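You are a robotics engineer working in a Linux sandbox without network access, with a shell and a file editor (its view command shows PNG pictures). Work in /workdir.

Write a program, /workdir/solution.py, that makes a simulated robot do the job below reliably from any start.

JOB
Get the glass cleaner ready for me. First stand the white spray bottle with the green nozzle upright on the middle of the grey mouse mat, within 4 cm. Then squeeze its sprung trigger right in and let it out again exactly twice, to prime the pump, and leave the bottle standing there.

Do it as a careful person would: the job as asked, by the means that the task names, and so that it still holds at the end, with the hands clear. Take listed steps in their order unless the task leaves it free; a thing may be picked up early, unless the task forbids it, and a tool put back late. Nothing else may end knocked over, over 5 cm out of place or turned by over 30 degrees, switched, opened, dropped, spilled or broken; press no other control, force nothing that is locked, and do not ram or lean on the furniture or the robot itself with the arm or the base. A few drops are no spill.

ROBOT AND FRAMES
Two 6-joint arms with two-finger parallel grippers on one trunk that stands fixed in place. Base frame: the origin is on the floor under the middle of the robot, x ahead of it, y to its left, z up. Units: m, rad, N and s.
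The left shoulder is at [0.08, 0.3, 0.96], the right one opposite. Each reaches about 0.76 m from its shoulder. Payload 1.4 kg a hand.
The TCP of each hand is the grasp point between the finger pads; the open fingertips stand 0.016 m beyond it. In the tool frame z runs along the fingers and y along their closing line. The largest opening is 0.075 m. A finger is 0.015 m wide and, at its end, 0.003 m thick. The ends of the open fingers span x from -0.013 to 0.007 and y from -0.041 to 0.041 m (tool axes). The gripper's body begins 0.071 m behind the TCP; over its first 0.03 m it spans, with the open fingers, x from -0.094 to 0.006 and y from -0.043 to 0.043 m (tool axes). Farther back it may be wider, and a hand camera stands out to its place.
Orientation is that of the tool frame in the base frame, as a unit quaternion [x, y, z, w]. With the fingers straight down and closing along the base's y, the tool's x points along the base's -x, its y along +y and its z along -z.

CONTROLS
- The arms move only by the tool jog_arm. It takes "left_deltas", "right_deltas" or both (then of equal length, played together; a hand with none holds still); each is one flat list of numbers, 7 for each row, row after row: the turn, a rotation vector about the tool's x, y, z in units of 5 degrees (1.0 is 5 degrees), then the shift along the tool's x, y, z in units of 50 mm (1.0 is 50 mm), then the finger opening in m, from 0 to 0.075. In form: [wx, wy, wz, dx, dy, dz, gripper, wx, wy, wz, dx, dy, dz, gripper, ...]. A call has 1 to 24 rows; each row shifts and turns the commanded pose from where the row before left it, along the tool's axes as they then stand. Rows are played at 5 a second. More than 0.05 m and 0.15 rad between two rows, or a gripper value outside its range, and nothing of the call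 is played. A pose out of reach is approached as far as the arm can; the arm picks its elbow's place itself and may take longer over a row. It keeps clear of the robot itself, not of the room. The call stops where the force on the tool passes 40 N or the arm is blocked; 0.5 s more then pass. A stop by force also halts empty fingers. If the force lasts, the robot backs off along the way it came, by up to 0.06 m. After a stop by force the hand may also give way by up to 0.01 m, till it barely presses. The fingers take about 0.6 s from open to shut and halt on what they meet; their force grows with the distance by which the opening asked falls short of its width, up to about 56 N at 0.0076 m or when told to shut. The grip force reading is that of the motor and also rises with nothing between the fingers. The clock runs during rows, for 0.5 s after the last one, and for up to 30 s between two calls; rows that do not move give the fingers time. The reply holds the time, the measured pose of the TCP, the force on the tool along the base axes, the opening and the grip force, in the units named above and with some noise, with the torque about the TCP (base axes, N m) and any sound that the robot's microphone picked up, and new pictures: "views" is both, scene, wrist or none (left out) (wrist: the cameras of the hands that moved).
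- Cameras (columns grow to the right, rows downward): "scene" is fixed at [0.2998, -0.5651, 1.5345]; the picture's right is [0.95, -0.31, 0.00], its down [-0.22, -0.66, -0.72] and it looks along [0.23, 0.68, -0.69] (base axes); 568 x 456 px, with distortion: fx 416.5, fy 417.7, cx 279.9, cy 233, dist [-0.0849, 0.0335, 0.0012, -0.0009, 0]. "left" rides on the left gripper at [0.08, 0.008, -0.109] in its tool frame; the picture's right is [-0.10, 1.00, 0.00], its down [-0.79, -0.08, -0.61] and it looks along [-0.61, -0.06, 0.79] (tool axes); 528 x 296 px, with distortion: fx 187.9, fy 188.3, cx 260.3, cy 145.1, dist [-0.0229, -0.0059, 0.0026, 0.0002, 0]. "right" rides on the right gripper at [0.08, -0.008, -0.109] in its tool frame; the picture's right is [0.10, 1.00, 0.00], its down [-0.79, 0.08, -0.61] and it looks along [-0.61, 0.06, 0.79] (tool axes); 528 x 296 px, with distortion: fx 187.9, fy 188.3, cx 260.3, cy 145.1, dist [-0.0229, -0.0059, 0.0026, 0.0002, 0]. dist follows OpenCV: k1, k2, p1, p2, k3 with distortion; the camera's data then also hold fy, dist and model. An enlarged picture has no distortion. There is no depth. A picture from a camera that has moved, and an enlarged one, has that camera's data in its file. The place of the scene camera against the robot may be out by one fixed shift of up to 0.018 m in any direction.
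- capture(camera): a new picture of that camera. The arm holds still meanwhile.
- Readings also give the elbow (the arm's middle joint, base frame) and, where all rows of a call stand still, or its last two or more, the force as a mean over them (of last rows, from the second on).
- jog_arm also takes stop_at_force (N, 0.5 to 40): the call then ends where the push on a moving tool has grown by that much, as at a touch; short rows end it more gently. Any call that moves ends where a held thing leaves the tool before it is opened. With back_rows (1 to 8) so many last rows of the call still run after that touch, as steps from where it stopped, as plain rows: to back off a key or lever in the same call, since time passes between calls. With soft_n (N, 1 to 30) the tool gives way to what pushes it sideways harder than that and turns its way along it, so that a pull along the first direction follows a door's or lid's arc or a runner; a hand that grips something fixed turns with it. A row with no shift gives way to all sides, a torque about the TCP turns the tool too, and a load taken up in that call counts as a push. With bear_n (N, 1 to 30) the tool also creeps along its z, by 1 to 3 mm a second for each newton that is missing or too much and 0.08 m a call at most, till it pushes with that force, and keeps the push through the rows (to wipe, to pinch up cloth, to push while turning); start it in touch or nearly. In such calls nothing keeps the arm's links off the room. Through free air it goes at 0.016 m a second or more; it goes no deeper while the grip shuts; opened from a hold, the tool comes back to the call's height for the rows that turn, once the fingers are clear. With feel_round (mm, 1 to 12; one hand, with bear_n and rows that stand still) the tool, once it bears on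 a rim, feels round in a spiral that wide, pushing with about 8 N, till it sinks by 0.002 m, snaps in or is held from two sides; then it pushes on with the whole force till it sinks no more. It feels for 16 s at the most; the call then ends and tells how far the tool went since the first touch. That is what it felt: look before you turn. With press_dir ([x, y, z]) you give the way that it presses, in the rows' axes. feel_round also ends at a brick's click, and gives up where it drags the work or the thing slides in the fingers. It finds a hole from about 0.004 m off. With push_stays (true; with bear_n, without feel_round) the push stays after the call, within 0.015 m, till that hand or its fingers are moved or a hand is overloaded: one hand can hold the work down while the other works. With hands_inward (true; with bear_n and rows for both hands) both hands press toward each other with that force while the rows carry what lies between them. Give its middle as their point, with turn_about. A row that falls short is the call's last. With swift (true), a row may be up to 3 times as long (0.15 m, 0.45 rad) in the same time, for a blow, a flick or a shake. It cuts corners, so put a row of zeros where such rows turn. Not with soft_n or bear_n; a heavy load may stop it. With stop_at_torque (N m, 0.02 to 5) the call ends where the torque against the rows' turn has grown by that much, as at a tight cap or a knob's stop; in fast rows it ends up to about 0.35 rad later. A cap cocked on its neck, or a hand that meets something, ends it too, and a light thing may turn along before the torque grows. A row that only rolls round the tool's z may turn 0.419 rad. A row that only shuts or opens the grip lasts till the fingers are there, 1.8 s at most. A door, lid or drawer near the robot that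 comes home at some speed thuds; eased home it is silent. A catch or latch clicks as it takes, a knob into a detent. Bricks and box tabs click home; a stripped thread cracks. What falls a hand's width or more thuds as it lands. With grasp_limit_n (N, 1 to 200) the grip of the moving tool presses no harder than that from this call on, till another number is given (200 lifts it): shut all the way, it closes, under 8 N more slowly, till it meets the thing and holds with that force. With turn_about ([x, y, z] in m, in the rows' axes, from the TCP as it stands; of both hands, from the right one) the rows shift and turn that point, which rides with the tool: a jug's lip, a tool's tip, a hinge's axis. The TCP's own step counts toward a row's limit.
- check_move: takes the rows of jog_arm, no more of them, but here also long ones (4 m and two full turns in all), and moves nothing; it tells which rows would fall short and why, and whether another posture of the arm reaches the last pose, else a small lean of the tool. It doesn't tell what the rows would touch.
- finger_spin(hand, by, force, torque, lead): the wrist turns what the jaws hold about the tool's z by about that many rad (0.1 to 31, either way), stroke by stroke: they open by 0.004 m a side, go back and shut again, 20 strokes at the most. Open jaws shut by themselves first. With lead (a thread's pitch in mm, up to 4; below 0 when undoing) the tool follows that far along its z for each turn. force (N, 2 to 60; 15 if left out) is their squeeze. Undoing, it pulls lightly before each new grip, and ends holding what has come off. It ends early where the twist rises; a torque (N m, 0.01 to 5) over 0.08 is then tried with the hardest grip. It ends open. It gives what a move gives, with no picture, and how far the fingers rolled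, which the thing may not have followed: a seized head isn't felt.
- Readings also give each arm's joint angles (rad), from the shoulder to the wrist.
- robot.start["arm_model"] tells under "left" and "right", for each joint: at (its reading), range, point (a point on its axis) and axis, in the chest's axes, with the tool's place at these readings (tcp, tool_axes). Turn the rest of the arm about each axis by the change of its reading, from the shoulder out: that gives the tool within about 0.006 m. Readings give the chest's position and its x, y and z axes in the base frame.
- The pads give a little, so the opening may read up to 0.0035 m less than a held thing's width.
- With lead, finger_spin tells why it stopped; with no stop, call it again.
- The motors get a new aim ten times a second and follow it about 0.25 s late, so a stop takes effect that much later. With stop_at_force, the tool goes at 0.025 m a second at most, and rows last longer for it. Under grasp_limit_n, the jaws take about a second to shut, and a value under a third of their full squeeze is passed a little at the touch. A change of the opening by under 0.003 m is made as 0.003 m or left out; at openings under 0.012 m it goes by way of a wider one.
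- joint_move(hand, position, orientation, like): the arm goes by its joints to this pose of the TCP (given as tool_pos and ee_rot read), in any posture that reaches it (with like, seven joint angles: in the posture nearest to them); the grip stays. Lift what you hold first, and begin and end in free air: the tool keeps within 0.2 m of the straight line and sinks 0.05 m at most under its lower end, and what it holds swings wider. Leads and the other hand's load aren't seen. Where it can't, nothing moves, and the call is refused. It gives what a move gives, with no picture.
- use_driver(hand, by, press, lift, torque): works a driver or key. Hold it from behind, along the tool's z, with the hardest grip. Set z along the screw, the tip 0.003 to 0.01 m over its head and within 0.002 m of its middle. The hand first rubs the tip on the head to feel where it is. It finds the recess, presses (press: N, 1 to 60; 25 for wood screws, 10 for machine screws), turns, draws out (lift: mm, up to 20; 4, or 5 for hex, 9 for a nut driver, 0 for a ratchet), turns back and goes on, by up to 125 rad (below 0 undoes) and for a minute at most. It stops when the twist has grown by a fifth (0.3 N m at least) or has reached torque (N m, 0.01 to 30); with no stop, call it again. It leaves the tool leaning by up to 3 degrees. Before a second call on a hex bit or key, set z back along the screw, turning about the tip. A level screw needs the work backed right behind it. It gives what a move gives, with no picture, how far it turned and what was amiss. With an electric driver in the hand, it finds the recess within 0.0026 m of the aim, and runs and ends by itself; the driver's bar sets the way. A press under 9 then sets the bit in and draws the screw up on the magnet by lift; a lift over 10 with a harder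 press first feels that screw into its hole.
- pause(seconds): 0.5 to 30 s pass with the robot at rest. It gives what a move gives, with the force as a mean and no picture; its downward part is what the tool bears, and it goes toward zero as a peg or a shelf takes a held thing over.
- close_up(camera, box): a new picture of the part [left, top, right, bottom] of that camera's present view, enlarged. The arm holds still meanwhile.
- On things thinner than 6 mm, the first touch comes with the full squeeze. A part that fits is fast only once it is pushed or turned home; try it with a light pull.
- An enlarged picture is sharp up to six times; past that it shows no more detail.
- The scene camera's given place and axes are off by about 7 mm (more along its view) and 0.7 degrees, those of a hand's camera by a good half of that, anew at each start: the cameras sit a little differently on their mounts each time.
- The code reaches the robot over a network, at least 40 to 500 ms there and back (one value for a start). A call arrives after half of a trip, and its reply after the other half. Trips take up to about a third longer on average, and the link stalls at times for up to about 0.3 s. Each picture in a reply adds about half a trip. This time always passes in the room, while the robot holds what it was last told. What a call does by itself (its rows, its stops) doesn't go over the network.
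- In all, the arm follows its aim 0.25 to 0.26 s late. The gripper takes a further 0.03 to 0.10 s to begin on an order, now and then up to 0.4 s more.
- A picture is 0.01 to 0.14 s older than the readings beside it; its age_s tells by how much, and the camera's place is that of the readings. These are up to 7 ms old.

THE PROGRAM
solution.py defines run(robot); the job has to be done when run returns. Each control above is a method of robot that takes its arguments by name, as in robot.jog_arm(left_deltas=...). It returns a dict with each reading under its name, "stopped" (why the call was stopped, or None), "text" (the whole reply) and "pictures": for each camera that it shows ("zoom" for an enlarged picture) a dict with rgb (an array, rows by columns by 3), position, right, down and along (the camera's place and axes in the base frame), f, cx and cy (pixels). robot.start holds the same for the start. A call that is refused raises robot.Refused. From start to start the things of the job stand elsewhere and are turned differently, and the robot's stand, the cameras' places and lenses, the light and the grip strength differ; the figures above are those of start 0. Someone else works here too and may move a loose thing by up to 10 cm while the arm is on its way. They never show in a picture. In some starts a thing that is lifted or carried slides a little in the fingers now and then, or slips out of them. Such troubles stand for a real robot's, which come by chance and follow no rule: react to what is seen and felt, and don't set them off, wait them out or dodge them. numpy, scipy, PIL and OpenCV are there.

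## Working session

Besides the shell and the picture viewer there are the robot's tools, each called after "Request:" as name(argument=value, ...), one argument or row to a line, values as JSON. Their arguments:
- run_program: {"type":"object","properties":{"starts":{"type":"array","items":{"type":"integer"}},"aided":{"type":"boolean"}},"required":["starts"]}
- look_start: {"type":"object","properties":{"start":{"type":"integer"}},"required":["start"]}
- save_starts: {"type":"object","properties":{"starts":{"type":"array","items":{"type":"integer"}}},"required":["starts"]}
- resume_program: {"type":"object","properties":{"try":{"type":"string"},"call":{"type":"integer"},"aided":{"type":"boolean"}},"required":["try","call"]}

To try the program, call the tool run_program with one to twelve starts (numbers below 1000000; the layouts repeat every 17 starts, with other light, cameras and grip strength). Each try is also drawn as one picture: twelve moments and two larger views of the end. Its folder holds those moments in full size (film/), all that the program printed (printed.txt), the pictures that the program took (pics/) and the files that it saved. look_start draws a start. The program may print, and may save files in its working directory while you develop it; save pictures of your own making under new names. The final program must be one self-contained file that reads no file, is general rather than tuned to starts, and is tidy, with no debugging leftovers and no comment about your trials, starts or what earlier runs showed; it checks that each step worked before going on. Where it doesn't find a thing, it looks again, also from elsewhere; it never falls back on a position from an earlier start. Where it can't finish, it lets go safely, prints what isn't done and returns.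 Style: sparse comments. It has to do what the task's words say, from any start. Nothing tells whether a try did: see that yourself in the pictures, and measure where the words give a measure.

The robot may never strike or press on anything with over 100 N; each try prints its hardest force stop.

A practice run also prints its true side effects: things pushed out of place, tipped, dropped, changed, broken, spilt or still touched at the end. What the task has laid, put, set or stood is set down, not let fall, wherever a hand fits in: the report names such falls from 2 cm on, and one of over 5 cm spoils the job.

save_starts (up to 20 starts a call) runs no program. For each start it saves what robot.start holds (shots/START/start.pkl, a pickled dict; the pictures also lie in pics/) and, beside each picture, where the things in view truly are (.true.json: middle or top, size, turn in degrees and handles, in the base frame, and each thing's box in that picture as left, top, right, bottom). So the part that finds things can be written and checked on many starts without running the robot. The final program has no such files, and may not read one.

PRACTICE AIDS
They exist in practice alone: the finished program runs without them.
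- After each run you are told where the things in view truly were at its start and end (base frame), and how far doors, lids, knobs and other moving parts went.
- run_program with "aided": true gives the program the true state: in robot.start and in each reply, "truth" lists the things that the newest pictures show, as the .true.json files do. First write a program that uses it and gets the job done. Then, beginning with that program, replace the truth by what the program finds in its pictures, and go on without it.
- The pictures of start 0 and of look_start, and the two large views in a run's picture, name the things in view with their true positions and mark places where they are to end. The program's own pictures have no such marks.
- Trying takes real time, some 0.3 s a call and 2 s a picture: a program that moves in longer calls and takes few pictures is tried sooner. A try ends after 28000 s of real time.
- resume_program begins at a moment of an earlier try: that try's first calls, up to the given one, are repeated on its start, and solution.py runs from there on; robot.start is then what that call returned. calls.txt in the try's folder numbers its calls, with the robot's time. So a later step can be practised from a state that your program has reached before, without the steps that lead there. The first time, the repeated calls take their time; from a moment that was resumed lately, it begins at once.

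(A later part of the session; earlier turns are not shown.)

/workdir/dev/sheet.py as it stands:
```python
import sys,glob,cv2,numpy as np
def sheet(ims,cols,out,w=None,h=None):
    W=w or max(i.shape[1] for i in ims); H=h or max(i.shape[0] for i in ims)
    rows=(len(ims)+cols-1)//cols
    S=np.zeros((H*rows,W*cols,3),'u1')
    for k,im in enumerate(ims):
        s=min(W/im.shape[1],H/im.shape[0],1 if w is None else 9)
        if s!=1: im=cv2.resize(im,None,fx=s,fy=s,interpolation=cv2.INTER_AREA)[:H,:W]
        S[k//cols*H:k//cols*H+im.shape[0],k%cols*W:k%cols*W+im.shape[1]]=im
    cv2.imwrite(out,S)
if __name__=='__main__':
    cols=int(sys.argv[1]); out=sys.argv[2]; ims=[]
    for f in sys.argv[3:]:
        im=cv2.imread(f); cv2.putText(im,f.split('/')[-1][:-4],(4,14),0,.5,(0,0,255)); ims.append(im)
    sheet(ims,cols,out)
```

```bash
cd /workdir && cat src/50_job.py; ls dev 2>/dev/null; cat spy.py dev/spy.py 2>/dev/null
```

```text
# ---------------------------------------------------------------- the job

STANDOFF = 0.16
NECK_OPENING = 0.056
NECK_ANGLES = np.r_[-100:101:5, 175:186:5] * DEG
PARKING = np.array([55, 35, 70]) * DEG


def neck_grip(angle):
    """The hand's pose on the neck, in the bottle's frame."""
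    return drawn_back(frame(level(angle, -4 * DEG), [0, 0, 0.186]), 0.005)


def trigger_grip(side):
    """The hand's pose with one finger behind the collar and one before the trigger."""
    return drawn_back(frame(level(side * np.pi / 2, -5 * DEG), [0.015, 0, 0.196]), 0.002)


def effort(hand, pose):
    strain = max(hand.strain(pose), hand.strain(drawn_back(pose, STANDOFF)))
    sideways = heading(pose[:, 2]) / (60 * DEG)
    return np.inf if strain >= 1 else strain ** 2 + 3 * strain ** 8 + 0.3 * sideways ** 4


class Job:
    def __init__(self, robot):
        self.robot = robot
        self.hands = [Hand(robot, side) for side in ("left", "right")]
        self.bottle = None
        self.mat = None
        self.busy = None
        self.placed = False
        self.squeezes = 0

    def glance(self):
        """The bottle in the scene camera, or None. The mat's place is renewed where it shows clearly."""
        view = View(self.robot.capture(camera="scene")["pictures"]["scene"])
        bottle, mark = bottle_from_afar(view)
        bottle = bottle if mark > 0.55 else None
        mat, mark = mat_in(view, bottle, self.mat)
        if mark > 0.78:
            self.mat = mat
        return bottle

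    def survey(self):
        """Find the bottle and the mat with the arms out of the way."""
        for yaw in PARKING:
            for hand in self.hands:
                hand.park(self.bottle, yaw)
            view = View(self.robot.capture(camera="scene")["pictures"]["scene"])
            bottle, mark = bottle_from_afar(view)
            if mark > 0.55:
                self.bottle = bottle
                mat, mark = mat_in(view, bottle, self.mat)
                if mark > 0.68:
                    self.mat = mat
                    return
        raise Trouble("the bottle or the mat is not to be seen")

    def squeeze_plan(self, bottle):
        plans = [(effort(hand, bottle @ trigger_grip(side)), hand, side) for hand in self.hands for side in (1, -1)]
        return min(plans, key=lambda plan: plan[0])

    def carry_plan(self, bottle, hands, angles):
        """The hand, its grip's angle and the bottle's turn that suit the lifting and the squeezing best."""
        turns = np.arange(-80, 81, 10) * DEG
        ends = [frame(rot([0, 0, heading(bottle[:, 0]) + turn]), self.mat[:3, 3]) for turn in turns]
        later = [self.squeeze_plan(end)[0] + 0.2 * turn ** 2 for turn, end in zip(turns, ends)]
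        plans = []
        for angle in angles:
            grip = neck_grip(angle)
            awkward = np.interp(abs(angle) / DEG, [0, 10, 25, 60, 75, 90, 100, 175], [0, 0.05, 0.5, 0.5, 0.05, 0, 0.3, 1])
            for hand in hands:
                cost = effort(hand, bottle @ grip) + awkward
                if cost < np.inf:
                    plans += [(cost + rest + effort(hand, end @ grip), hand, angle, turn)
                              for turn, end, rest in zip(turns, ends, later)]
        cost, *plan = min(plans, key=lambda plan: plan[0], default=(np.inf,))
        if cost == np.inf:
            raise Trouble("the bottle or the mat is out of reach")
        return plan

    def settle(self, hand, grip, tolerance, speed=0.06):
        """Advance by sight till the hand has this pose against the bottle."""
        for slack in (1, 1, 1.5, 2):
            hand.advance(self.bottle @ grip, speed)
            before, self.bottle = self.bottle, hand.locate(self.bottle)
            if gap(before[:, 3], self.bottle[:, 3]) > 0.025:
                raise Trouble("the bottle has moved")
            if self.in_place(hand, grip, slack * tolerance):
                return
        raise Trouble("the hand does not get into place")

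    def in_place(self, hand, grip, tolerance):
        miss = inverse(self.bottle @ grip) @ hand.pose
        return np.abs(miss[:3, 3] * [0.75, 1, 0.75]).max() < tolerance and np.linalg.norm(rotvec(miss[:3, :3])) < 6 * DEG

    def reach(self, hand, grip, opening):
        """Bring the fingers round the bottle in stages."""
        hand.calibrate()
        hand.opening = opening
        hand.travel(drawn_back(self.bottle @ grip, STANDOFF), self.bottle)
        hand.calibrate()
        self.bottle = hand.locate(self.bottle, 0.13)
        if hand.strain(self.bottle @ grip) > 1.05:
            raise Trouble("the bottle has moved out of this hand's reach")
        self.busy = hand
        self.settle(hand, drawn_back(grip, 0.1), 0.012, 0.1)
        self.settle(hand, drawn_back(grip, 0.045), 0.004)
        self.settle(hand, grip, 0.0035)

    def let_go(self):
        """Open slowly, so that the bottle settles on its base, and draw back."""
        hand = self.busy
        if hand is not None:
            if hand.opening < NECK_OPENING:
                start = min(hand.width, NECK_OPENING)
                hand.grip(*np.arange(start, NECK_OPENING, 0.004), *[NECK_OPENING] * 3)
            hand.move(shifted(drawn_back(hand.pose, 0.11), 0.004 * UP), 0.1)
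            self.busy = None

    def check_hold(self, hand, held):
        """The bottle's pose in the hand, after any slide."""
        if not 0.022 < hand.width < 0.037:
            raise Trouble("the fingers do not hold the neck")
        bottle = hand.pose @ held
        seen = hand.track(hand.look(bottle), bottle)
        return held if seen is None else inverse(hand.pose) @ seen

    def stand_up(self, hand, held):
        """Take the weight off the arm, with the bottle upright over its base."""
        for _ in range(4):
            bottle = hand.pose @ held
            self.bottle = frame(rot([0, 0, heading(bottle[:, 0])]), bottle[:3, 3])
            hand.aim_at(self.bottle @ inverse(held))
            held = self.check_hold(hand, held)
            if (hand.pose @ held)[2, 2] > np.cos(1.5 * DEG):
                break
        return held

    def carry(self):
        bottle = self.bottle
        hand, angle, _ = self.carry_plan(bottle, self.hands, NECK_ANGLES)
        self.reach(hand, neck_grip(angle), NECK_OPENING)
        seen = self.glance()
        bottle = bottle if seen is None else seen
        _, _, turn = self.carry_plan(bottle, [hand], [angle])
        hand.grip(0.0, 0.0)
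        hand.aim = hand.pose
        held = self.check_hold(hand, inverse(hand.pose) @ self.bottle)
        for lift in (0.045, 0.025, 0.025):
            start = hand.pose @ held
            end = frame(rot([0, 0, heading(start[:, 0]) + turn]), start[:3, 3] + (self.mat - bottle)[:3, 3] * [1, 1, 0])
            hand.hop(hand.pose, end @ inverse(held), lift)
            held = self.stand_up(hand, self.check_hold(hand, held))
            bottle, turn = self.glance(), 0
            if bottle is None or gap(bottle[:, 3], self.mat[:, 3]) < 0.016:
                break
        self.let_go()

    def squeeze(self, hand):
        """Press the trigger to its stop and let it out. The hand follows, so that the rear finger stays by the collar."""
        start, inward = hand.pose, -self.bottle[:3, 0]
        path = [shifted(start, d * inward) for d in (0, 0.002, 0.004) + (0.0055,) * 6]
        hand.grip(0.071, 0.067, 0.064)
        hand.play(path, [0.06, 0.056, 0.052, 0.048, 0.044, 0.04, 0.04, 0.04])
        pressed = 0.043 < hand.width < 0.055
        hand.look(self.bottle)
        self.squeezes += pressed
        hand.play(path[::-1], [0.044, 0.048, 0.052, 0.056, 0.06, 0.066, OPEN, OPEN])
        if not pressed:
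            raise Trouble("the trigger did not go right in")

    def prime(self):
        cost, hand, side = self.squeeze_plan(self.bottle)
        if cost == np.inf:
            raise Trouble("the trigger is out of reach")
        grip = trigger_grip(side)
        self.reach(hand, grip, OPEN)
        while self.squeezes < 2:
            if not self.in_place(hand, grip, 0.005):
                self.settle(hand, grip, 0.0035)
            self.squeeze(hand)
            self.bottle = hand.locate(self.bottle)
        self.let_go()

    def step(self):
        """Look, and do what is next; True once all is done."""
        self.let_go()
        self.survey()
        self.placed = gap(self.bottle[:, 3], self.mat[:, 3]) < (0.03 if self.squeezes else 0.024)
        if not self.placed:
            self.carry()
        elif self.squeezes < 2:
            self.prime()
        else:
            return True
        return False


def run(robot):
    job = Job(robot)
    for _ in range(8):
        try:
            if job.step():
                print("Done: the bottle stands on the middle of the mat and its pump is primed.")
                return
        except (Trouble, robot.Refused) as trouble:
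            print(f"Starting again: {trouble}")
    print("Not done")
arm0.py
e1.py
e2.py
fing.py
finger.json
fitfing.py
fitmodel.py
fitmodel2.py
fits.pkl
fric.py
kin.py
lib.py
params.json
params2.json
reach.py
rect.py
sheet.py
spy.py
stiff.py
stiff2.py
t0.py
t_false.py
t_false2.py
t_mat.py
t_near.py
t_scene.py
t_teal.py
t_top.py
t_track.py
tracks.py
x1.py
x2.py
x3.py


# ======== development only
import pickle, traceback
np.set_printoptions(precision=1, suppress=True, linewidth=200)
LOG = []; TRUTH = {}; _F = []
def say(*a):
    _F.append(' '.join(str(x) for x in a))
class Spy:
    def __init__(s, robot): s.r = robot; s.start = robot.start; s.Refused = robot.Refused; s.n = 0; s.note(robot.start)
    def note(s, r):
        for t in r.get('truth') or []: TRUTH[t['name']] = t
    def __getattr__(s, name):
        def call(**kw):
            r = getattr(s.r, name)(**kw); s.note(r); s.n += 1
            if name == 'jog_arm':
                h = 'left' if 'left_deltas' in kw else 'right'; d = np.reshape(kw[h + '_deltas'], (-1, 7))
                say(f"#{s.n} t{r['clock']:.0f} {h[0]} n{len(d)}", 'p', np.array(r[h + '_tool_pos']) * 1000, 'F', np.array(r[h + '_wrist_force']),
                    f"w{1000 * r[h + '_grip_width']:.1f}/{1000 * d[-1, 6]:.0f} f{r[h + '_finger_force']:.0f}", {k: v for k, v in kw.items() if 'deltas' not in k and k != 'press_dir'} or '', r['stopped'] or '',
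                    r['text'][r['text'].lower().find('sound'):][:60] if 'sound' in r['text'].lower() else '')
            elif r.get('pictures'):
                m = [t for k, t in TRUTH.items() if 'mat' in k]; b = TRUTH.get('spray bottle'); g = TRUTH.get('spray bottle trigger')
                if b and r.get('truth'): say(f'#{s.n}   true', np.array(b['centre']) * 1000, 'yaw', (b['yaw'] + 360) % 360 - 180, 'tilt', b.get('tilt'), 'trig', g and g.get('now'), 'mat', m and np.array(m[0].get('centre', m[0].get('top')))[:2] * 1000)
            LOG.append(dict(n=s.n, name=name, kw=kw, r=r))
            return r
        return call
def _wrap(owner, name, show):
    f = owner[name] if isinstance(owner, dict) else getattr(owner, name)
    def g(*a, **k):
        r = f(*a, **k); show(r, *a, **k); return r
    owner.__setitem__(name, g) if isinstance(owner, dict) else setattr(owner, name, g)
def _pose(T): return 'None' if T is None else f'{T[:3, 3] * 1000} {np.degrees(heading(T[:, 0])):.0f}'
def _rel(h, B):
    D = inverse(B) @ h.pose; z = unit(D[:3, 2] * [1, 1, 0]); return f'hand {np.array([-D[:3, 3] @ z, np.cross(z, D[:3, 3])[2], D[2, 3]]) * 1000} yaw {np.degrees(heading(D[:, 2])):.1f} pitch {-np.degrees(D[2, 2]):.1f} roll {np.degrees(D[2, 1]):.1f}'
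_H = [None]
_wrap(Hand, 'locate', lambda r, h, *a, **k: say('  locate', _pose(r), _rel(h, r), 'lean', np.degrees(h.lean)))
_wrap(Hand, 'look', lambda v, h, *a, **k: (LOG[-1].update(pose=v.pose, hand=h.pose, w=h.width, bottle=a[0]), _H.__setitem__(0, h)))
_wrap(globals(), 'track_bottle', lambda r, v, b, p: (say(f'  track {r[1]:.2f}', _rel(_H[0], r[0])), LOG.append(dict(name='track', prior=b, fit=r, a=()))))
_wrap(globals(), 'fingers_in', lambda r, *a: say(f'  fingers {r[1]:.2f}', r[0][:3, 3] * 1000))
_wrap(globals(), 'bottle_from_near', lambda r, v: say(f'  near {r[1]:.2f}'))
_wrap(globals(), 'bottle_from_afar', lambda r, v: say(f'  afar {r[1]:.2f}', _pose(r[0])))
_wrap(globals(), 'mat_in', lambda r, v, *a: say(f'  mat {r[1]:.2f}', _pose(r[0])))
_wrap(Job, 'carry_plan', lambda r, j, b, *a: say('plan', r[0].side, 'grip %.0f turn %.0f' % (np.degrees(r[1]), np.degrees(r[2])), 'from', _pose(b)))
_wrap(Job, 'check_hold', lambda r, j, h, b: say('  held foot', (h.pose @ r)[:3, 3] * 1000, 'tilt', np.degrees((h.pose @ r)[:2, 2]), 'off', (h.aim - h.pose)[:3, 3] * 1000))
_print = print
def print(*a): say('PRINT', *a); _print(*a)
_run = run
def run(robot):
    try: _run(Spy(robot))
    except Exception: say(traceback.format_exc()); print(traceback.format_exc()[-120:])
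    open('spy.txt', 'w').write('\n'.join(_F) + '\n')
    pickle.dump(LOG, open('log.pkl', 'wb'))
```

```bash
cd /workdir && ls runs | tail -30 && cat runs/018_start14/spy.txt | head -90
```

```text
005_start14
005_start15
005_start16
005_start3
005_start4
005_start5
005_start6
005_start8
005_start9
008_start1
009_start1
010_start1
011_start1
012_start1
013_start1
014_start1
015_start1
016_start1
017_start0
017_start11
017_start14
017_start3
017_start6
017_start9
018_start0
018_start11
018_start14
018_start2
018_start3
018_start4
#1 t5 l n22 p [ 278.2  611.1 1037.8] F [1.4 0.8 1. ] w75.0/75 f0   
#2 t11 r n22 p [ 278.  -611.3 1037.7] F [ 4.4 -3.8 -0.1] w75.0/75 f0   
#3   true [752. -33. 935.] yaw 49.0 tilt 0 trig -0.0 mat [519. 232.]
  afar 0.89 [748.3 -33.7 804.1] 49
  mat 0.98 [515.4 233.9 803.2] 79
plan right grip -15 turn 10 from [748.3 -33.7 804.1] 49
#4   true [752. -33. 935.] yaw 49.0 tilt 0 trig -0.0 mat [519. 232.]
  fingers 1.00 [-4.9 -1.4 -0.1]
#5 t20 r n24 p [ 609.6 -189.2  998.3] F [-4.  -1.1  2.5] w56.0/56 f0   
#6 t22 r n5 p [ 611.1 -131.7  988.4] F [-3.8 -2.   1.5] w56.0/56 f0   
#7   true [752. -33. 935.] yaw 49.0 tilt 0 trig -0.0 mat [519. 232.]
  near 0.67
  locate [748.4 -25.9 824.5] 38 hand [172.9 -11.9 163.9] yaw -4.5 pitch -4.3 roll -0.1 lean [-0.3  0.9]
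#8 t28 r n10 p [ 649.8  -65.1 1015.7] F [-5.  -3.   0.5] w56.0/56 f0   
#9   true [752. -33. 935.] yaw 49.0 tilt 0 trig -0.0 mat [519. 232.]
  track 0.79 hand [102.8   8.2 199.4] yaw -25.2 pitch -2.8 roll -1.5
  locate [746.8 -30.9 817.5] 49 hand [102.6   8.3 198.2] yaw -25.2 pitch -3.6 roll -0.9 lean [ 1.1 -0.3]
#10 t32 r n10 p [ 660.7  -90.5 1003. ] F [-5.  -1.5  0.3] w56.0/56 f0   
#11   true [752. -33. 935.] yaw 49.0 tilt 0 trig -0.0 mat [519. 232.]
  track 0.75 hand [104.9  -3.1 185.4] yaw -15.2 pitch -3.4 roll -0.7
  locate [746.1 -29.7 817.9] 49 hand [104.8  -3.  185.1] yaw -15.2 pitch -3.5 roll -0.6 lean [ 1.3 -0.5]
#12 t36 r n10 p [ 704.4  -57.7 1005.3] F [-11.   -3.4   2.1] w56.0/56 f0   
#13   true [752. -33. 935.] yaw 49.0 tilt 0 trig -0.0 mat [519. 232.]
  track 0.76 hand [ 49.2   1.9 188.6] yaw -14.6 pitch -3.3 roll -0.0
  locate [746.1 -31.9 816.9] 49 hand [ 49.    1.9 188.4] yaw -14.6 pitch -3.6 roll 0.0 lean [ 1.8 -0.6]
#14 t40 r n8 p [ 742.   -35.  1002.3] F [-8.8 -3.1  0.9] w56.0/56 f0   
#15   true [752. -33. 935.] yaw 49.0 tilt 0 trig -0.0 mat [519. 232.]
  track 0.69 hand [  3.9   0.  185.5] yaw -16.5 pitch -3.1 roll 0.3
  locate [745.1 -32.9 816.8] 50 hand [  3.7   0.  185.5] yaw -16.5 pitch -3.5 roll 0.3 lean [ 2.5 -0.6]
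#16   true [752. -33. 935.] yaw 49.0 tilt 0 trig -0.0 mat [519. 232.]
  afar 0.89 [748.9 -33.4 804.1] 49
  mat 1.16 [515.4 233.9 803.2] 79
plan right grip -15 turn 10 from [748.9 -33.4 804.1] 49
#17 t45 r n2 p [ 741.6  -34.4 1002.1] F [-9.1 -2.6  0.7] w31.9/0 f60   
#18   true [751. -32. 935.] yaw 42.0 tilt 1 trig -0.0 mat [519. 232.]
  track 0.66 hand [  3.8  -0.3 185.8] yaw -11.9 pitch -2.4 roll -0.3
  held foot [745.3 -28.5 816.4] tilt [-0.2 -1.1] off [0. 0. 0.]
#19 t48 r n6 p [ 742.9  -33.3 1004.7] F [-5.1 -2.4 -3.7] w31.9/0 f60   
#20 t51 r n24 p [ 691.2    7.7 1192.4] F [2.  0.2 1.1] w0.0/0 f46  stopped in row 7 (right hand): the held thing left the tool; the commanded pose is now the measured one 
PRINT Starting again: the right arm was stopped: stopped in row 7 (right hand): the held thing left the tool; the commanded pose is now the measured one
#21 t56 r n17 p [ 691.     7.6 1192.8] F [-2.5 -0.5 -0.1] w56.0/56 f0   
#22 t59 r n10 p [ 607.   -56.2 1189.6] F [5.8 3.  1. ] w56.0/56 f0   
#23 t64 r n24 p [ 384.  -577.  1073.6] F [ 3.5 -2.6 -1. ] w56.0/56 f0   
#24 t67 r n9 p [ 276.9 -612.3 1044.6] F [ 2.9 -1.6  0.1] w56.0/56 f0   
#25   true [744. -29. 935.] yaw 36.0 tilt 0 trig -0.0 mat [519. 232.]
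  afar 0.52 [751.8 -42.6 802.9] 60
#26 t72 l n6 p [ 371.8  519.4 1040.6] F [ 1.7  2.2 -0.9] w75.0/75 f0   
#27 t74 r n7 p [ 369.9 -520.6 1036.1] F [-1.5  2.6 -3.6] w56.0/56 f0   
#28   true [744. -29. 935.] yaw 36.0 tilt 0 trig -0.0 mat [519. 232.]
  afar 0.52 [750.6 -42.  802.9] 59
#29 t80 l n10 p [ 189.8  652.7 1032.8] F [ 0.3 -2.6  0. ] w75.0/75 f0   
#30 t83 r n10 p [ 192.3 -653.9 1042.7] F [ 2.2 -3.8 -0.3] w56.0/56 f0   
#31   true [744. -29. 935.] yaw 36.0 tilt 0 trig -0.0 mat [519. 232.]
  afar 0.52 [751.9 -41.  804.6] 59
PRINT Starting again: the bottle or the mat is not to be seen
#32 t87 l n5 p [ 277.5  612.4 1040.3] F [-1.   0.2 -1.6] w75.0/75 f0   
#33 t89 r n5 p [ 273.5 -612.5 1034.7] F [-1.9 -0.3 -2.7] w56.0/56 f0   
#34   true [744. -29. 935.] yaw 36.0 tilt 0 trig -0.0 mat [519. 232.]
  afar 0.52 [750.4 -42.  802.9] 59
#35 t94 l n7 p [ 371.8  520.5 1048.5] F [-0.2  1.4  0.4] w75.0/75 f0   
#36 t97 r n7 p [ 371.2 -517.3 1038.1] F [-1.1  2.2 -2.9] w56.0/56 f0   
#37   true [744. -29. 935.] yaw 36.0 tilt 0 trig -0.0 mat [519. 232.]
  afar 0.52 [750.9 -42.2 803. ] 59
#38 t102 l n10 p [ 188.1  654.5 1033.8] F [ 0.4 -2.8 -0.3] w75.0/75 f0   
#39 t105 r n10 p [ 194.7 -659.2 1046.8] F [ 2.9 -3.  -1.1] w56.0/56 f0   
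#40   true [744. -29. 935.] yaw 36.0 tilt 0 trig -0.0 mat [519. 232.]
  afar 0.63 [744.3 -35.3 804.8] 48
  mat 1.16 [515.4 233.9 803.2] 79
plan right grip -15 turn 10 from [744.3 -35.3 804.8] 48
#41 t114 r n24 p [ 593.2 -305.5 1004.7] F [-5.  -0.7  1.6] w56.0/56 f0   
#42 t116 r n10 p [ 606.7 -130.2  993.9] F [-3.8 -0.4  1.8] w56.0/56 f0   
#43   true [744. -29. 935.] yaw 36.0 tilt 0 trig -0.0 mat [519. 232.]
  near 0.70
  locate [743.6 -20.9 815. ] 36 hand [174.  -20.  178.9] yaw -4.3 pitch -3.8 roll 0.0 lean [ 3.  -1.1]
#44 t122 r n10 p [ 646.1  -56.4 1004.3] F [-4.4 -2.   0.3] w56.0/56 f0   
#45   true [744. -29. 935.] yaw 36.0 tilt 0 trig -0.0 mat [519. 232.]
  track 0.72 hand [100.4   8.3 186.2] yaw -13.5 pitch -5.2 roll 0.1
  locate [742.3 -26.2 817.8] 36 hand [100.5   8.3 186.5] yaw -13.5 pitch -5.1 roll 0.1 lean [ 2.7 -1.1]
#46 t126 r n9 p [ 693.8  -43.  1004.2] F [-5.6 -3.   0.8] w56.0/56 f0   
#47   true [744. -29. 935.] yaw 36.0 tilt 0 trig -0.0 mat [519. 232.]
  track 0.74 hand [ 49.1   5.4 186.2] yaw -14.8 pitch -4.1 roll 0.0
  locate [741.7 -30.6 817.9] 36 hand [ 49.2   5.4 186.3] yaw -14.8 pitch -4.1 roll 0.0 lean [ 2.6 -1.1]
#48 t130 r n8 p [ 695.   -48.3 1003.4] F [-6.1 -2.8  1.3] w56.0/56 f0   
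#49   true [744. -29. 935.] yaw 36.0 tilt 0 trig -0.0 mat [519. 232.]
  track 0.74 hand [ 50.1   0.1 185.2] yaw -15.6 pitch -3.7 roll 0.1
  locate [742.  -30.9 818.1] 36 hand [ 50.1   0.  185.3] yaw -15.6 pitch -3.7 roll 0.0 lean [ 2.5 -1.1]
#50 t133 r n8 p [ 737.2  -32.9 1005.5] F [-8.1 -3.1  0.5] w56.0/56 f0   
#51   true [744. -29. 935.] yaw 36.0 tilt 0 trig -0.0 mat [519. 232.]
  track 0.67 hand [  2.3   0.2 188.5] yaw -16.2 pitch -4.1 roll 0.4
  locate [739.4 -32.2 817. ] 37 hand [  2.3   0.1 188.5] yaw -16.2 pitch -4.2 roll 0.3 lean [ 2.8 -0.9]
```

```bash
cd /workdir && cat dev/lib.py dev/tracks.py dev/t_track.py dev/x3.py dev/t_scene.py; ls runs/018_start14 runs/018_start14/film
```

```text
import glob,pickle,json,time,sys
exec(''.join(open(f).read() for f in sorted(glob.glob('/workdir/src/*.py'))))
from sheet import sheet
np.set_printoptions(precision=3,suppress=True,linewidth=170)
def truth_pose(b):
    nz=np.radians(b['yaw']+180); n=np.array([np.cos(nz),np.sin(nz),0]); p=np.array(b['centre'])-0.003*n; p[2]-=.135
    return frame(rot([0,0,nz]),p)
def draw(view,pose,parts=None,half=None,out=340,flip=False):
    im=np.clip(255*(view.rgb/255)**.8,0,255).astype('u1')[...,::-1].copy()
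    if pose is None: return cv2.resize(im,(out,out))
    c=apply(pose,COLLAR); half=half or 0.075*view.scale(c); m=view.project(c); k=out/(2*half)
    A=np.array([[k,0,out/2-k*m[0]],[0,k,out/2-k*m[1]]]); im=cv2.warpAffine(im,A,(out,out),flags=cv2.INTER_CUBIC)
    P,N,S,W=silhouette(parts or bottle_parts(),view,pose)
    for p,s in zip(view.project(apply(pose,P)),S):
        q=(p-m)*k+out/2; cv2.circle(im,(int(q[0]*16),int(q[1]*16)),12,(0,0,255) if s else (255,0,255),-1,cv2.LINE_AA,4)
    return im[::-1,::-1].copy() if flip else im
def logs(tag):
    for f in sorted(glob.glob('/workdir/runs/005_*/log.pkl')):
        d=pickle.load(open(f,'rb'))
        for e in d['log']:
            if e['tag']==tag: yield f.split('/')[3][9:],e,d
def shots():
    for i in sorted(int(p.split('/')[-1]) for p in glob.glob('/workdir/shots/*')):
        s=pickle.load(open(f'/workdir/shots/{i}/start.pkl','rb')); T={}
        for c in ['scene','left','right']:
            for t in json.load(open(f'/workdir/shots/{i}/pics/000_{c}.true.json'))['things']: T.setdefault(t['name'],t)
        yield i,s,T
def perr(pose,true):
    return np.r_[(apply(pose,COLLAR)-apply(true,COLLAR))*1000,np.degrees(rotvec(pose[:3,:3]@true[:3,:3].T))]
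from lib import *
def mkview(t):
    v=View.__new__(View); rgb,v.f,v.centre,v.pose=t; v.eye=v.pose[:3,3]; v.rgb=rgb.astype('f4'); v.size=np.array(rgb.shape[1::-1]); return v
def views(run):
    for e in pickle.load(open(run+'/log.pkl','rb')):
        if 'pose' in e: yield e,View(e['r']['pictures']['zoom'],e['pose'])
if __name__=='__main__':
    run=sorted(glob.glob('/workdir/runs/'+sys.argv[1]))[-1]; L=pickle.load(open(run+'/log.pkl','rb')); ims=[]
    for i,e in enumerate(L):
        if 'pose' not in e: continue
        if len(sys.argv)>2 and str(e['n']) not in sys.argv[2:]: continue
        v=View(e['r']['pictures']['zoom'],e['pose']); t=L[i+1] if i+1<len(L) and L[i+1]['name']=='track' else None
        if t: im=draw(v,t['fit'][0],bottle_parts(*t['a'][:1])+hand_solids(inverse(t['fit'][0])@e['hand'],e['w']),flip=True)
        else: im=draw(v,None)[::-1,::-1].copy()
        cv2.putText(im,'%d %.2f'%(e['n'],t['fit'][1] if t else 0),(4,20),0,.6,(0,255,255),2); ims.append(im)
    sheet(ims,min(len(ims),5),'/workdir/pics/a.png')
from lib import *
def cases(pat):
    for run in sorted(glob.glob('/workdir/runs/'+pat)):
        L=pickle.load(open(run+'/log.pkl','rb'))
        for i,e in enumerate(L):
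            if 'pose' in e and i+1<len(L) and L[i+1]['name']=='track':
                yield run.split('/')[-1],e,View(e['r']['pictures']['zoom'],e['pose']),L[i+1]
def rel(hand,B):
    D=inverse(B)@hand; z=unit(D[:3,2]*[1,1,0]); return np.array([-D[:3,3]@z*1000,np.cross(z,D[:3,3])[2]*1000,D[2,3]*1000,np.degrees(heading(D[:,2])),-np.degrees(D[2,2]),np.degrees(D[2,1])])
if __name__=='__main__':
    np.set_printoptions(formatter={'float':lambda x:'%6.1f'%x}); ims=[]
    for run,e,v,t in cases(sys.argv[1]):
        B=t['prior']; parts=bottle_parts()+hand_solids(inverse(B)@e['hand'],e['w'])
        t0=time.time(); T,sh=track_bottle(v,B,parts); m=time.time()-t0
        #sh=fit_edges(v,lambda T:silhouette(parts,v,T),T,T,COLLAR,NEAR_SPREAD/100,[max(3,int(1.5*MM*v.scale(apply(T,COLLAR))))])[1]
        c=apply(T,COLLAR); print(run[4:],'%2d w%2.0f'%(e['n'],e['w']*1000),'old %.2f t %.2f share %.2f'%(t['fit'][1],m,sh),rel(e['hand'],T),'collar',c*1000)
        im=draw(v,T,parts,flip=True,out=280); cv2.putText(im,'%s %d %.2f'%(run[9:],e['n'],sh),(4,20),0,.6,(0,255,255),2); ims.append(im)
    if len(sys.argv)>2: sheet(ims[int(sys.argv[2]):][:28],7,'/workdir/pics/a.png')
def _setup(robot, side, lean):
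    h = Hand.__new__(Hand); h.robot, h.side, h.sign = robot, side, 1 if side == 'left' else -1
    h.reply, h.opening, h.lean, h.base = robot.start, 0.0, np.radians(lean), np.array([.06, .3 * h.sign, .96]); h.aim = h.pose
    return h
def _x(robot):
    hand = _setup(robot, 'right', [2.5, 1.9]); start = hand.pose
    held = inverse(start) @ upright(np.array([.6472, -.0904, 1.0287]), -6 * DEG)
    def bear(goal, load, speed=0.1, **k):
        a, b = hand.aim, hand.braced(goal, load); hand.follow(lambda t: between(a, b, t), speed, views='wrist', **k); B = hand.pose @ held; t = TRUTH['spray bottle']
        say('   L%.1f foot' % load, B[:3, 3] * 1000, 'tilt', np.degrees(B[:2, 2]), 'off', (hand.aim - hand.pose)[:3, 3] * 1000, 'true', np.array(t['centre']) * 1000, t['tilt'])
    B = start @ held
    c = hand.braced(start, 1)[2, 3] - start[2, 3]
    def seq(offs, **k):
        t0 = hand.reply['clock']
        st = hand.play([hand.aim] + [hand.braced(start, o / 1000 / c) for o in offs], **k); _F.pop()
        say(offs, k, 'BLOCK' if st else 'ok', 'dt %.2f' % (hand.reply['clock'] - t0 - .2 * len(offs)), 'off', (hand.aim - hand.pose)[:3, 3] * 1000, 'z', hand.pose[2, 3] * 1000)
        o = (hand.aim[2, 3] - start[2, 3]) * 1000
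        hand.play([hand.aim] + [hand.braced(start, x / 1000 / c) for x in np.linspace(o, 0, 5)[1:]]); _F.pop()
        if hand.reply['stopped']: say('   back BLOCK')
    for offs in ([30, 60], [25, 50, 70], [25, 50, 80], [30, 60, 80, 80, 80], [30, 60, 90, 110, 110, 110, 98, 85, 72, 60], [30, 60, 90, 110, 110, 110, 85, 60, 60, 60],
                 [30, 60, 90, 110, 110, 110, 85, 60, 45], [30, 60, 90, 120, 150, 180, 180, 180, 150, 120, 90, 60, 40, 40], [30, 60, 90]):
        seq(offs)
    for k in (dict(soft_n=30), dict(stop_at_force=40), dict(stop_at_torque=5)): seq([30, 60, 90, 110, 110], **k)
_run = _x
from lib import *
def scenes(pat):
    for run in sorted(glob.glob('/workdir/runs/'+pat)):
        for e in pickle.load(open(run+'/log.pkl','rb')):
            if e['name']=='capture': yield run.split('/')[-1],e,View(e['r']['pictures']['scene'])
def dmat(im,v,T,col):
    if T is None: return
    c=np.c_[np.array([(1,1),(-1,1),(-1,-1),(1,-1)])*MAT_SIZE/2,np.zeros(4)]
    for p in v.project(apply(T,c)): cv2.circle(im,tuple(int(x) for x in p),2,col,-1)
if __name__=='__main__':
    ims=[]
    for run,e,v in scenes('01[57]_start[169]'):
        T,m=mat_in(v); im=v.rgb.astype('u1')[...,::-1].copy(); dmat(im,v,T,(0,0,255)); cv2.putText(im,'%s %d %.2f'%(run[9:],e['n'],m),(4,20),0,.6,(0,255,255),2); ims.append(im)
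    sheet(ims,4,'../pics/a.png',480,385)
runs/018_start14:
calls.txt
film
film.png
log.pkl
pics
printed.txt
solution.py
spy.txt

runs/018_start14/film:
00_0s.png
01_20s.png
02_48s.png
03_75s.png
04_90s.png
05_105s.png
06_135s.png
07_164s.png
08_208s.png
09_247s.png
10_298s.png
11_309s.png
```

```bash
cd /workdir && tail -n +91 runs/018_start14/spy.txt | grep -v -e '^  mat' -e afar -e 'track' | cut -c1-200 | sed -n 1,200p | grep -B3 -A4 -e 'w3[0-9]\.' | head -120; cat runs/018_start14/printed.txt
```

```text
#52   true [744. -29. 935.] yaw 36.0 tilt 0 trig -0.0 mat [519. 232.]
plan right grip -15 turn 10 from [745.7 -36.7 804.7] 49
#53 t139 r n2 p [ 737.5  -32.2 1005.9] F [-2.9 -1.   1.3] w32.1/0 f60   
#54   true [743. -28. 935.] yaw 29.0 tilt 0 trig -0.0 mat [519. 232.]
  held foot [741.2 -29.3 817.1] tilt [-0.7 -0.6] off [0. 0. 0.]
#55 t143 r n6 p [ 737.8  -31.6 1007.9] F [-10.3  -4.   -1. ] w32.1/0 f60   
#56 t145 r n24 p [ 714.8  -30.3 1198.8] F [-8.2 -3.1 -1.4] w0.0/0 f46  stopped in row 6 (right hand): the held thing left the tool; the commanded pose is now the measured one 
PRINT Starting again: the right arm was stopped: stopped in row 6 (right hand): the held thing left the tool; the commanded pose is now the measured one
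#57 t150 r n17 p [ 715.3  -31.6 1200.6] F [-4.4 -1.3 -1.2] w56.4/56 f0   
#58 t152 r n10 p [ 618.1  -69.3 1196.5] F [ 6.5  2.4 -0.7] w56.4/56 f0   
--
  locate [740.3 -30.2 818.2] 24 hand [  1.5   0.9 188.9] yaw -5.6 pitch -4.7 roll -0.1 lean [ 3.4 -0.8]
#74   true [744. -27. 935.] yaw 24.0 tilt 0 trig -0.0 mat [519. 232.]
plan right grip -5 turn 30 from [739.9 -28.2 802.6] 24
#75 t198 r n2 p [ 739.3  -30.3 1005.8] F [-4.1 -2.1  1. ] w32.1/0 f60   
#76   true [744. -27. 935.] yaw 24.0 tilt 0 trig -0.0 mat [519. 232.]
  held foot [740.1 -29.8 818. ] tilt [0. 0.] off [0. 0. 0.]
#77 t201 r n6 p [ 740.   -30.2 1007.8] F [-10.5  -4.5  -1.1] w32.1/0 f60   
#78 t204 r n24 p [ 717.7  -31.1 1198.9] F [ 3.3  1.4 -0.2] w0.0/0 f46  stopped in row 6 (right hand): the held thing left the tool; the commanded pose is now the measured one 
PRINT Starting again: the right arm was stopped: stopped in row 6 (right hand): the held thing left the tool; the commanded pose is now the measured one
#79 t208 r n17 p [ 717.6  -31.5 1200.4] F [-2.8 -0.7 -1.2] w56.0/56 f0   
#80 t211 r n10 p [ 619.6  -64.7 1195.9] F [4.8 1.4 1.2] w56.0/56 f0   
--
  locate [747.4 -24.  818.9] 24 hand [  2.    2.4 184.6] yaw -5.8 pitch -4.2 roll -0.2 lean [ 3.5 -0.8]
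#93   true [750. -21. 935.] yaw 23.0 tilt 0 trig -0.0 mat [519. 232.]
plan right grip -5 turn 30 from [746.8 -20.8 804.1] 24
#94 t251 r n2 p [ 746.   -23.6 1004.1] F [-5.2 -2.3  0.4] w32.1/0 f60   
#95   true [750. -21. 935.] yaw 23.0 tilt 0 trig -0.0 mat [519. 232.]
  held foot [746.4 -24.3 818.5] tilt [0.1 0.3] off [0. 0. 0.]
#96 t254 r n6 p [ 747.7  -23.1 1006.3] F [-9.5 -3.7 -2.1] w32.1/0 f60   
#97 t260 r n24 p [ 517.2  230.6 1011.8] F [1.4 2.2 0.2] w31.1/0 f54   
#98   true [518. 224. 938.] yaw 54.0 tilt 0 trig -0.0 mat [519. 232.]
  held foot [508.7 231.3 825.7] tilt [2.8 0.3] off [-1.8  0.3 36.1]
#99 t263 r n5 p [ 512.3  229.8 1011.7] F [ 3.1  1.9 -2. ] w31.1/0 f54   
#100   true [515. 224. 939.] yaw 54.0 tilt 1 trig -0.0 mat [519. 232.]
  held foot [506.7 228.7 825.2] tilt [1.7 0.6] off [-4.2 -0.1  0.3]
#101 t266 r n2 p [ 510.2  227.  1012.4] F [ 5.6  7.6 -0.1] w31.1/0 f54   
#102   true [513. 222. 940.] yaw 54.0 tilt 2 trig -0.0 mat [519. 232.]
  held foot [506.2 224.6 826.6] tilt [1.1 0.8] off [-3.3  0.9 -0.6]
#103   true [513. 222. 940.] yaw 54.0 tilt 2 trig -0.0 mat [519. 232.]
#104 t272 r n6 p [ 511.8  225.7 1013.8] F [-5.9 -6.6 -2.1] w30.9/0 f55   
#105 t278 r n24 p [ 527.4  236.2 1013.8] F [ 2.6  4.  -1.2] w30.9/0 f55   
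#106   true [528. 233. 940.] yaw 55.0 tilt 2 trig -0.0 mat [519. 232.]
  held foot [522.9 234.6 828.3] tilt [1.2 0.5] off [-0.3 -2.3 43.4]
#107 t281 r n6 p [ 523.9  235.3 1012.9] F [4.4 4.3 1. ] w31.1/0 f54   
#108   true [526. 232. 940.] yaw 55.0 tilt 3 trig -0.0 mat [519. 232.]
  held foot [519.8 234.1 826.1] tilt [0.8 0.1] off [-0.3 -0.8  1. ]
#109   true [526. 232. 940.] yaw 55.0 tilt 3 trig -0.0 mat [519. 232.]
#110 t289 r n10 p [ 523.8  235.3 1013.1] F [-0.2 -0.8  0. ] w55.2/56 f0   
Starting again: the right arm was stopped: stopped in row 7 (right hand): the held thing left the tool; the commanded pose is now the measured one
Starting again: the bottle or the mat is not to be seen
Starting again: the right arm was stopped: stopped in row 6 (right hand): the held thing left the tool; the commanded pose is now the measured one
Starting again: the right arm was stopped: stopped in row 6 (right hand): the held thing left the tool; the commanded pose is now the measured one
Starting again: the trigger is out of reach
Starting again: the trigger is out of reach
Starting again: the trigger is out of reach
Not done
```

```bash
cd /workdir && grep -h -A8 'w3[0-9]\..\/0\|w2[0-9]\..\/0' runs/018_start0/spy.txt | cut -c1-180 | head -130
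```

```text
#15 t42 l n2 p [ 722.1   58.8 1008.6] F [-4.2  1.5  1.3] w29.9/0 f56   
#16   true [737.  58. 936.] yaw -59.0 tilt 2 trig -0.0 mat [511. 288.]
  track 0.63 hand [  6.4  -0.2 183.6] yaw 37.1 pitch -5.0 roll -1.1
  held foot [725.1  59.7 824.9] tilt [ 0.9 -1. ] off [0. 0. 0.]
#17 t45 l n6 p [ 721.9   58.7 1011. ] F [-7.4  3.4 -2.2] w29.9/0 f56   
#18 t51 l n24 p [ 496.3  293.6 1016.5] F [0.5 0.2 2.3] w30.6/0 f56   
#19   true [507. 289. 942.] yaw -59.0 tilt 8 trig -0.0 mat [511. 288.]
  track 0.31 hand [  6.6  -0.2 182.4] yaw 36.3 pitch -4.5 roll 0.6
  held foot [505.5 291.5 833. ] tilt [-1.  -0.1] off [ 1.4  5.7 17.3]
#20 t54 l n4 p [ 496.4  290.2 1015.5] F [-1.2  1.  -1.1] w29.0/0 f55   
#21   true [507. 288. 942.] yaw -60.0 tilt 8 trig -0.0 mat [511. 288.]
  track 0.40 hand [ 13.5   0.6 186.2] yaw 36.4 pitch -6.6 roll 0.8
  held foot [502.9 286.3 832. ] tilt [-0.2  0.5] off [3.2 3.6 1.1]
#22   true [507. 288. 942.] yaw -60.0 tilt 8 trig -0.0 mat [511. 288.]
  afar 0.68 [522.6 323.1 798. ] -57
  mat 0.90 [509.1 306.1 803.2] 72
#23 t61 l n4 p [ 496.8  289.2 1016.9] F [-1.4  0.8 -2.6] w29.0/0 f56   
#24 t67 l n24 p [ 484.7  268.6 1017.4] F [-1.  -0.3  2.9] w29.0/0 f56   
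#25   true [495. 267. 942.] yaw -60.0 tilt 9 trig -0.0 mat [511. 288.]
  track 0.42 hand [ 11.8   0.2 188. ] yaw 36.2 pitch -6.1 roll 1.1
  held foot [491.3 268.1 833.8] tilt [-0.2 -0.6] off [ 1.9  3.6 24. ]
#26 t70 l n4 p [ 484.9  268.3 1016.3] F [-3.9  0.   2.6] w29.0/0 f55   
#27   true [495. 268. 942.] yaw -60.0 tilt 9 trig -0.0 mat [511. 288.]
  track 0.40 hand [ 12.3   0.3 187.4] yaw 36.3 pitch -6.2 roll 1.0
  held foot [490.6 267.2 832.7] tilt [ 0.1 -0.4] off [0.5 2.2 1.1]
#28   true [495. 268. 942.] yaw -60.0 tilt 9 trig -0.0 mat [511. 288.]
  afar 0.64 [511.8 302.6 795.7] -61
  mat 0.89 [509.  306.1 803.2] 72
#29 t78 l n10 p [ 485.5  271.1 1011.1] F [-0.9 -0.3  0.7] w55.9/56 f0   
#30 t81 l n10 p [ 386.2  313.9 1018.1] F [ 0.5 -2.   0.8] w55.9/56 f0   
--
#61 t178 r n2 p [ 468.   286.1 1006.9] F [-2.2 -1.3  0.8] w31.5/0 f56   
#62   true [481. 284. 938.] yaw -73.0 tilt 0 trig -0.0 mat [511. 288.]
  track 0.63 hand [  6.4   0.2 186.7] yaw 98.9 pitch -2.9 roll 0.6
  held foot [475.4 289.1 820.2] tilt [-0.5 -0.1] off [0. 0. 0.]
#63 t181 r n5 p [ 468.6  286.1 1008.9] F [-5.5 -9.9 -3.2] w31.5/0 f56   
#64 t186 r n24 p [ 500.2  289.6 1031.3] F [1.5 3.  0.9] w33.4/0 f56   
#65   true [499. 282. 940.] yaw -53.0 tilt 9 trig -0.0 mat [511. 288.]
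  track 0.31 hand [  2.5   0.5 189.7] yaw 98.2 pitch -2.4 roll 0.4
  held foot [510.2 301.8 845.1] tilt [-1.9 -2.1] off [ 1.8 -2.3 21.6]
#66 t190 r n5 p [ 505.2  298.2 1029.6] F [-11.3 -13.1  -0.8] w33.1/0 f56   
#67   true [502. 287. 940.] yaw -52.0 tilt 11 trig -0.0 mat [511. 288.]
  track 0.30 hand [  2.6   0.5 189.7] yaw 98.2 pitch -2.6 roll 0.9
  held foot [509.3 303.6 842.9] tilt [-0.1 -0.1] off [ 1.3 -1.6  2.3]
#68   true [502. 287. 940.] yaw -52.0 tilt 11 trig -0.0 mat [511. 288.]
  afar 0.62 [568.8 356.9 785.4] -112
  mat 0.73 [509.7 305.5 803.1] 71
#69 t196 r n6 p [ 503.7  299.8 1031.7] F [-12.1 -14.8  -1.5] w32.9/0 f56   
#70 t202 r n24 p [ 450.9  248.5 1030.6] F [-2.1 -3.9 -1.6] w32.9/0 f56   
#71   true [451. 233. 940.] yaw -53.0 tilt 12 trig -0.0 mat [511. 288.]
  track 0.31 hand [  3.2   1.  189.7] yaw 97.8 pitch -2.3 roll 1.8
  held foot [454.  251.9 843.8] tilt [0.1 0.6] off [-4.1  0.5 41.3]
#72 t205 r n5 p [ 452.3  246.6 1029. ] F [-1.6 -1.6  1.6] w32.9/0 f56   
#73   true [450. 233. 940.] yaw -53.0 tilt 11 trig -0.0 mat [511. 288.]
  track 0.31 hand [  3.3   0.9 189.5] yaw 98.2 pitch -2.2 roll 1.7
  held foot [455.3 250.8 842.2] tilt [0.2 0.3] off [-1.9  0.   1.5]
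#74   true [450. 233. 940.] yaw -53.0 tilt 11 trig -0.0 mat [511. 288.]
  afar 0.61 [511.  308.  785.7] -109
  mat 0.81 [509.5 305.6 803.2] 72
#75 t212 r n9 p [ 451.8  247.4 1028.3] F [-1.4 -1.3  0.9] w55.9/56 f0   
#76 t216 r n10 p [ 391.6  157.  1021.2] F [ 2.7  3.2 -1.3] w55.9/56 f0   
--
#90 t259 r n2 p [ 419.4  217.3 1005.9] F [-3.7 -4.7  0.6] w31.5/0 f56   
#91   true [430. 215. 938.] yaw -52.0 tilt 0 trig -0.0 mat [511. 288.]
  track 0.66 hand [  4.5  -0.2 187.5] yaw 91.1 pitch -3.6 roll 0.5
  held foot [422.8 219.8 818.3] tilt [0.  0.1] off [0. 0. 0.]
#92 t262 r n5 p [ 418.5  218.4 1008. ] F [ 0.3 -0.1 -3.8] w31.5/0 f56   
#93 t268 r n24 p [ 501.2  283.4 1028.2] F [-0.2 -0.4  2. ] w33.8/0 f57   
#94   true [493. 276. 941.] yaw -54.0 tilt 11 trig -0.0 mat [511. 288.]
  track 0.35 hand [ -3.6   0.8 191.5] yaw 89.4 pitch -4.3 roll -0.1
  held foot [509.5 292.1 841. ] tilt [-1.7 -1.6] off [ 1.3 -2.5 23.2]
#95 t271 r n5 p [ 504.5  289.1 1027. ] F [-5.2 -7.4 -0.4] w33.6/0 f56   
#96   true [496. 280. 941.] yaw -54.0 tilt 13 trig -0.0 mat [511. 288.]
  track 0.35 hand [ -3.8   0.5 190.7] yaw 89.8 pitch -4.8 roll -1.3
  held foot [508.1 292.2 839.5] tilt [-0.2  0.1] off [ 2.2 -0.5  1.5]
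#97   true [496. 280. 941.] yaw -54.0 tilt 13 trig -0.0 mat [511. 288.]
  afar 0.57 [566.1 337.  797.9] -116
  mat 0.71 [509.7 305.5 803.1] 71
#98 t278 r n6 p [ 504.4  290.2 1029.1] F [-4.5 -6.9 -2.8] w33.6/0 f56   
#99 t284 r n24 p [ 453.7  259.3 1026.9] F [ 1.8  3.8 -1. ] w32.9/0 f56   
#100   true [447. 245. 940.] yaw -54.0 tilt 13 trig -0.0 mat [511. 288.]
  track 0.41 hand [ -3.3  -0.4 191.7] yaw 89.7 pitch -4.0 roll -2.3
  held foot [456.4 260.7 839.3] tilt [0.1 0.6] off [-3.5  0.2 42.7]
#101 t287 r n6 p [ 454.1  258.2 1025. ] F [2.1 2.6 1.3] w32.9/0 f56   
#102   true [447. 244. 940.] yaw -54.0 tilt 13 trig -0.0 mat [511. 288.]
  track 0.41 hand [ -3.5  -0.2 190.9] yaw 89.5 pitch -4.5 roll -1.8
  held foot [457.1 260.  837.4] tilt [-0.   0.5] off [-0.6 -1.   1.9]
#103   true [447. 244. 940.] yaw -54.0 tilt 13 trig -0.0 mat [511. 288.]
  afar 0.55 [508.2 306.9 787.9] -110
  mat 0.77 [509.9 305.8 803.2] 72
#104 t295 r n9 p [ 453.1  259.  1025.3] F [-0.4 -1.3  0.1] w55.9/56 f0   
#105 t298 r n10 p [ 384.9  178.5 1017.3] F [ 3.3  4.6 -1.2] w55.9/56 f0   grep: warning: stray \ before /
grep: warning: stray \ before /
```

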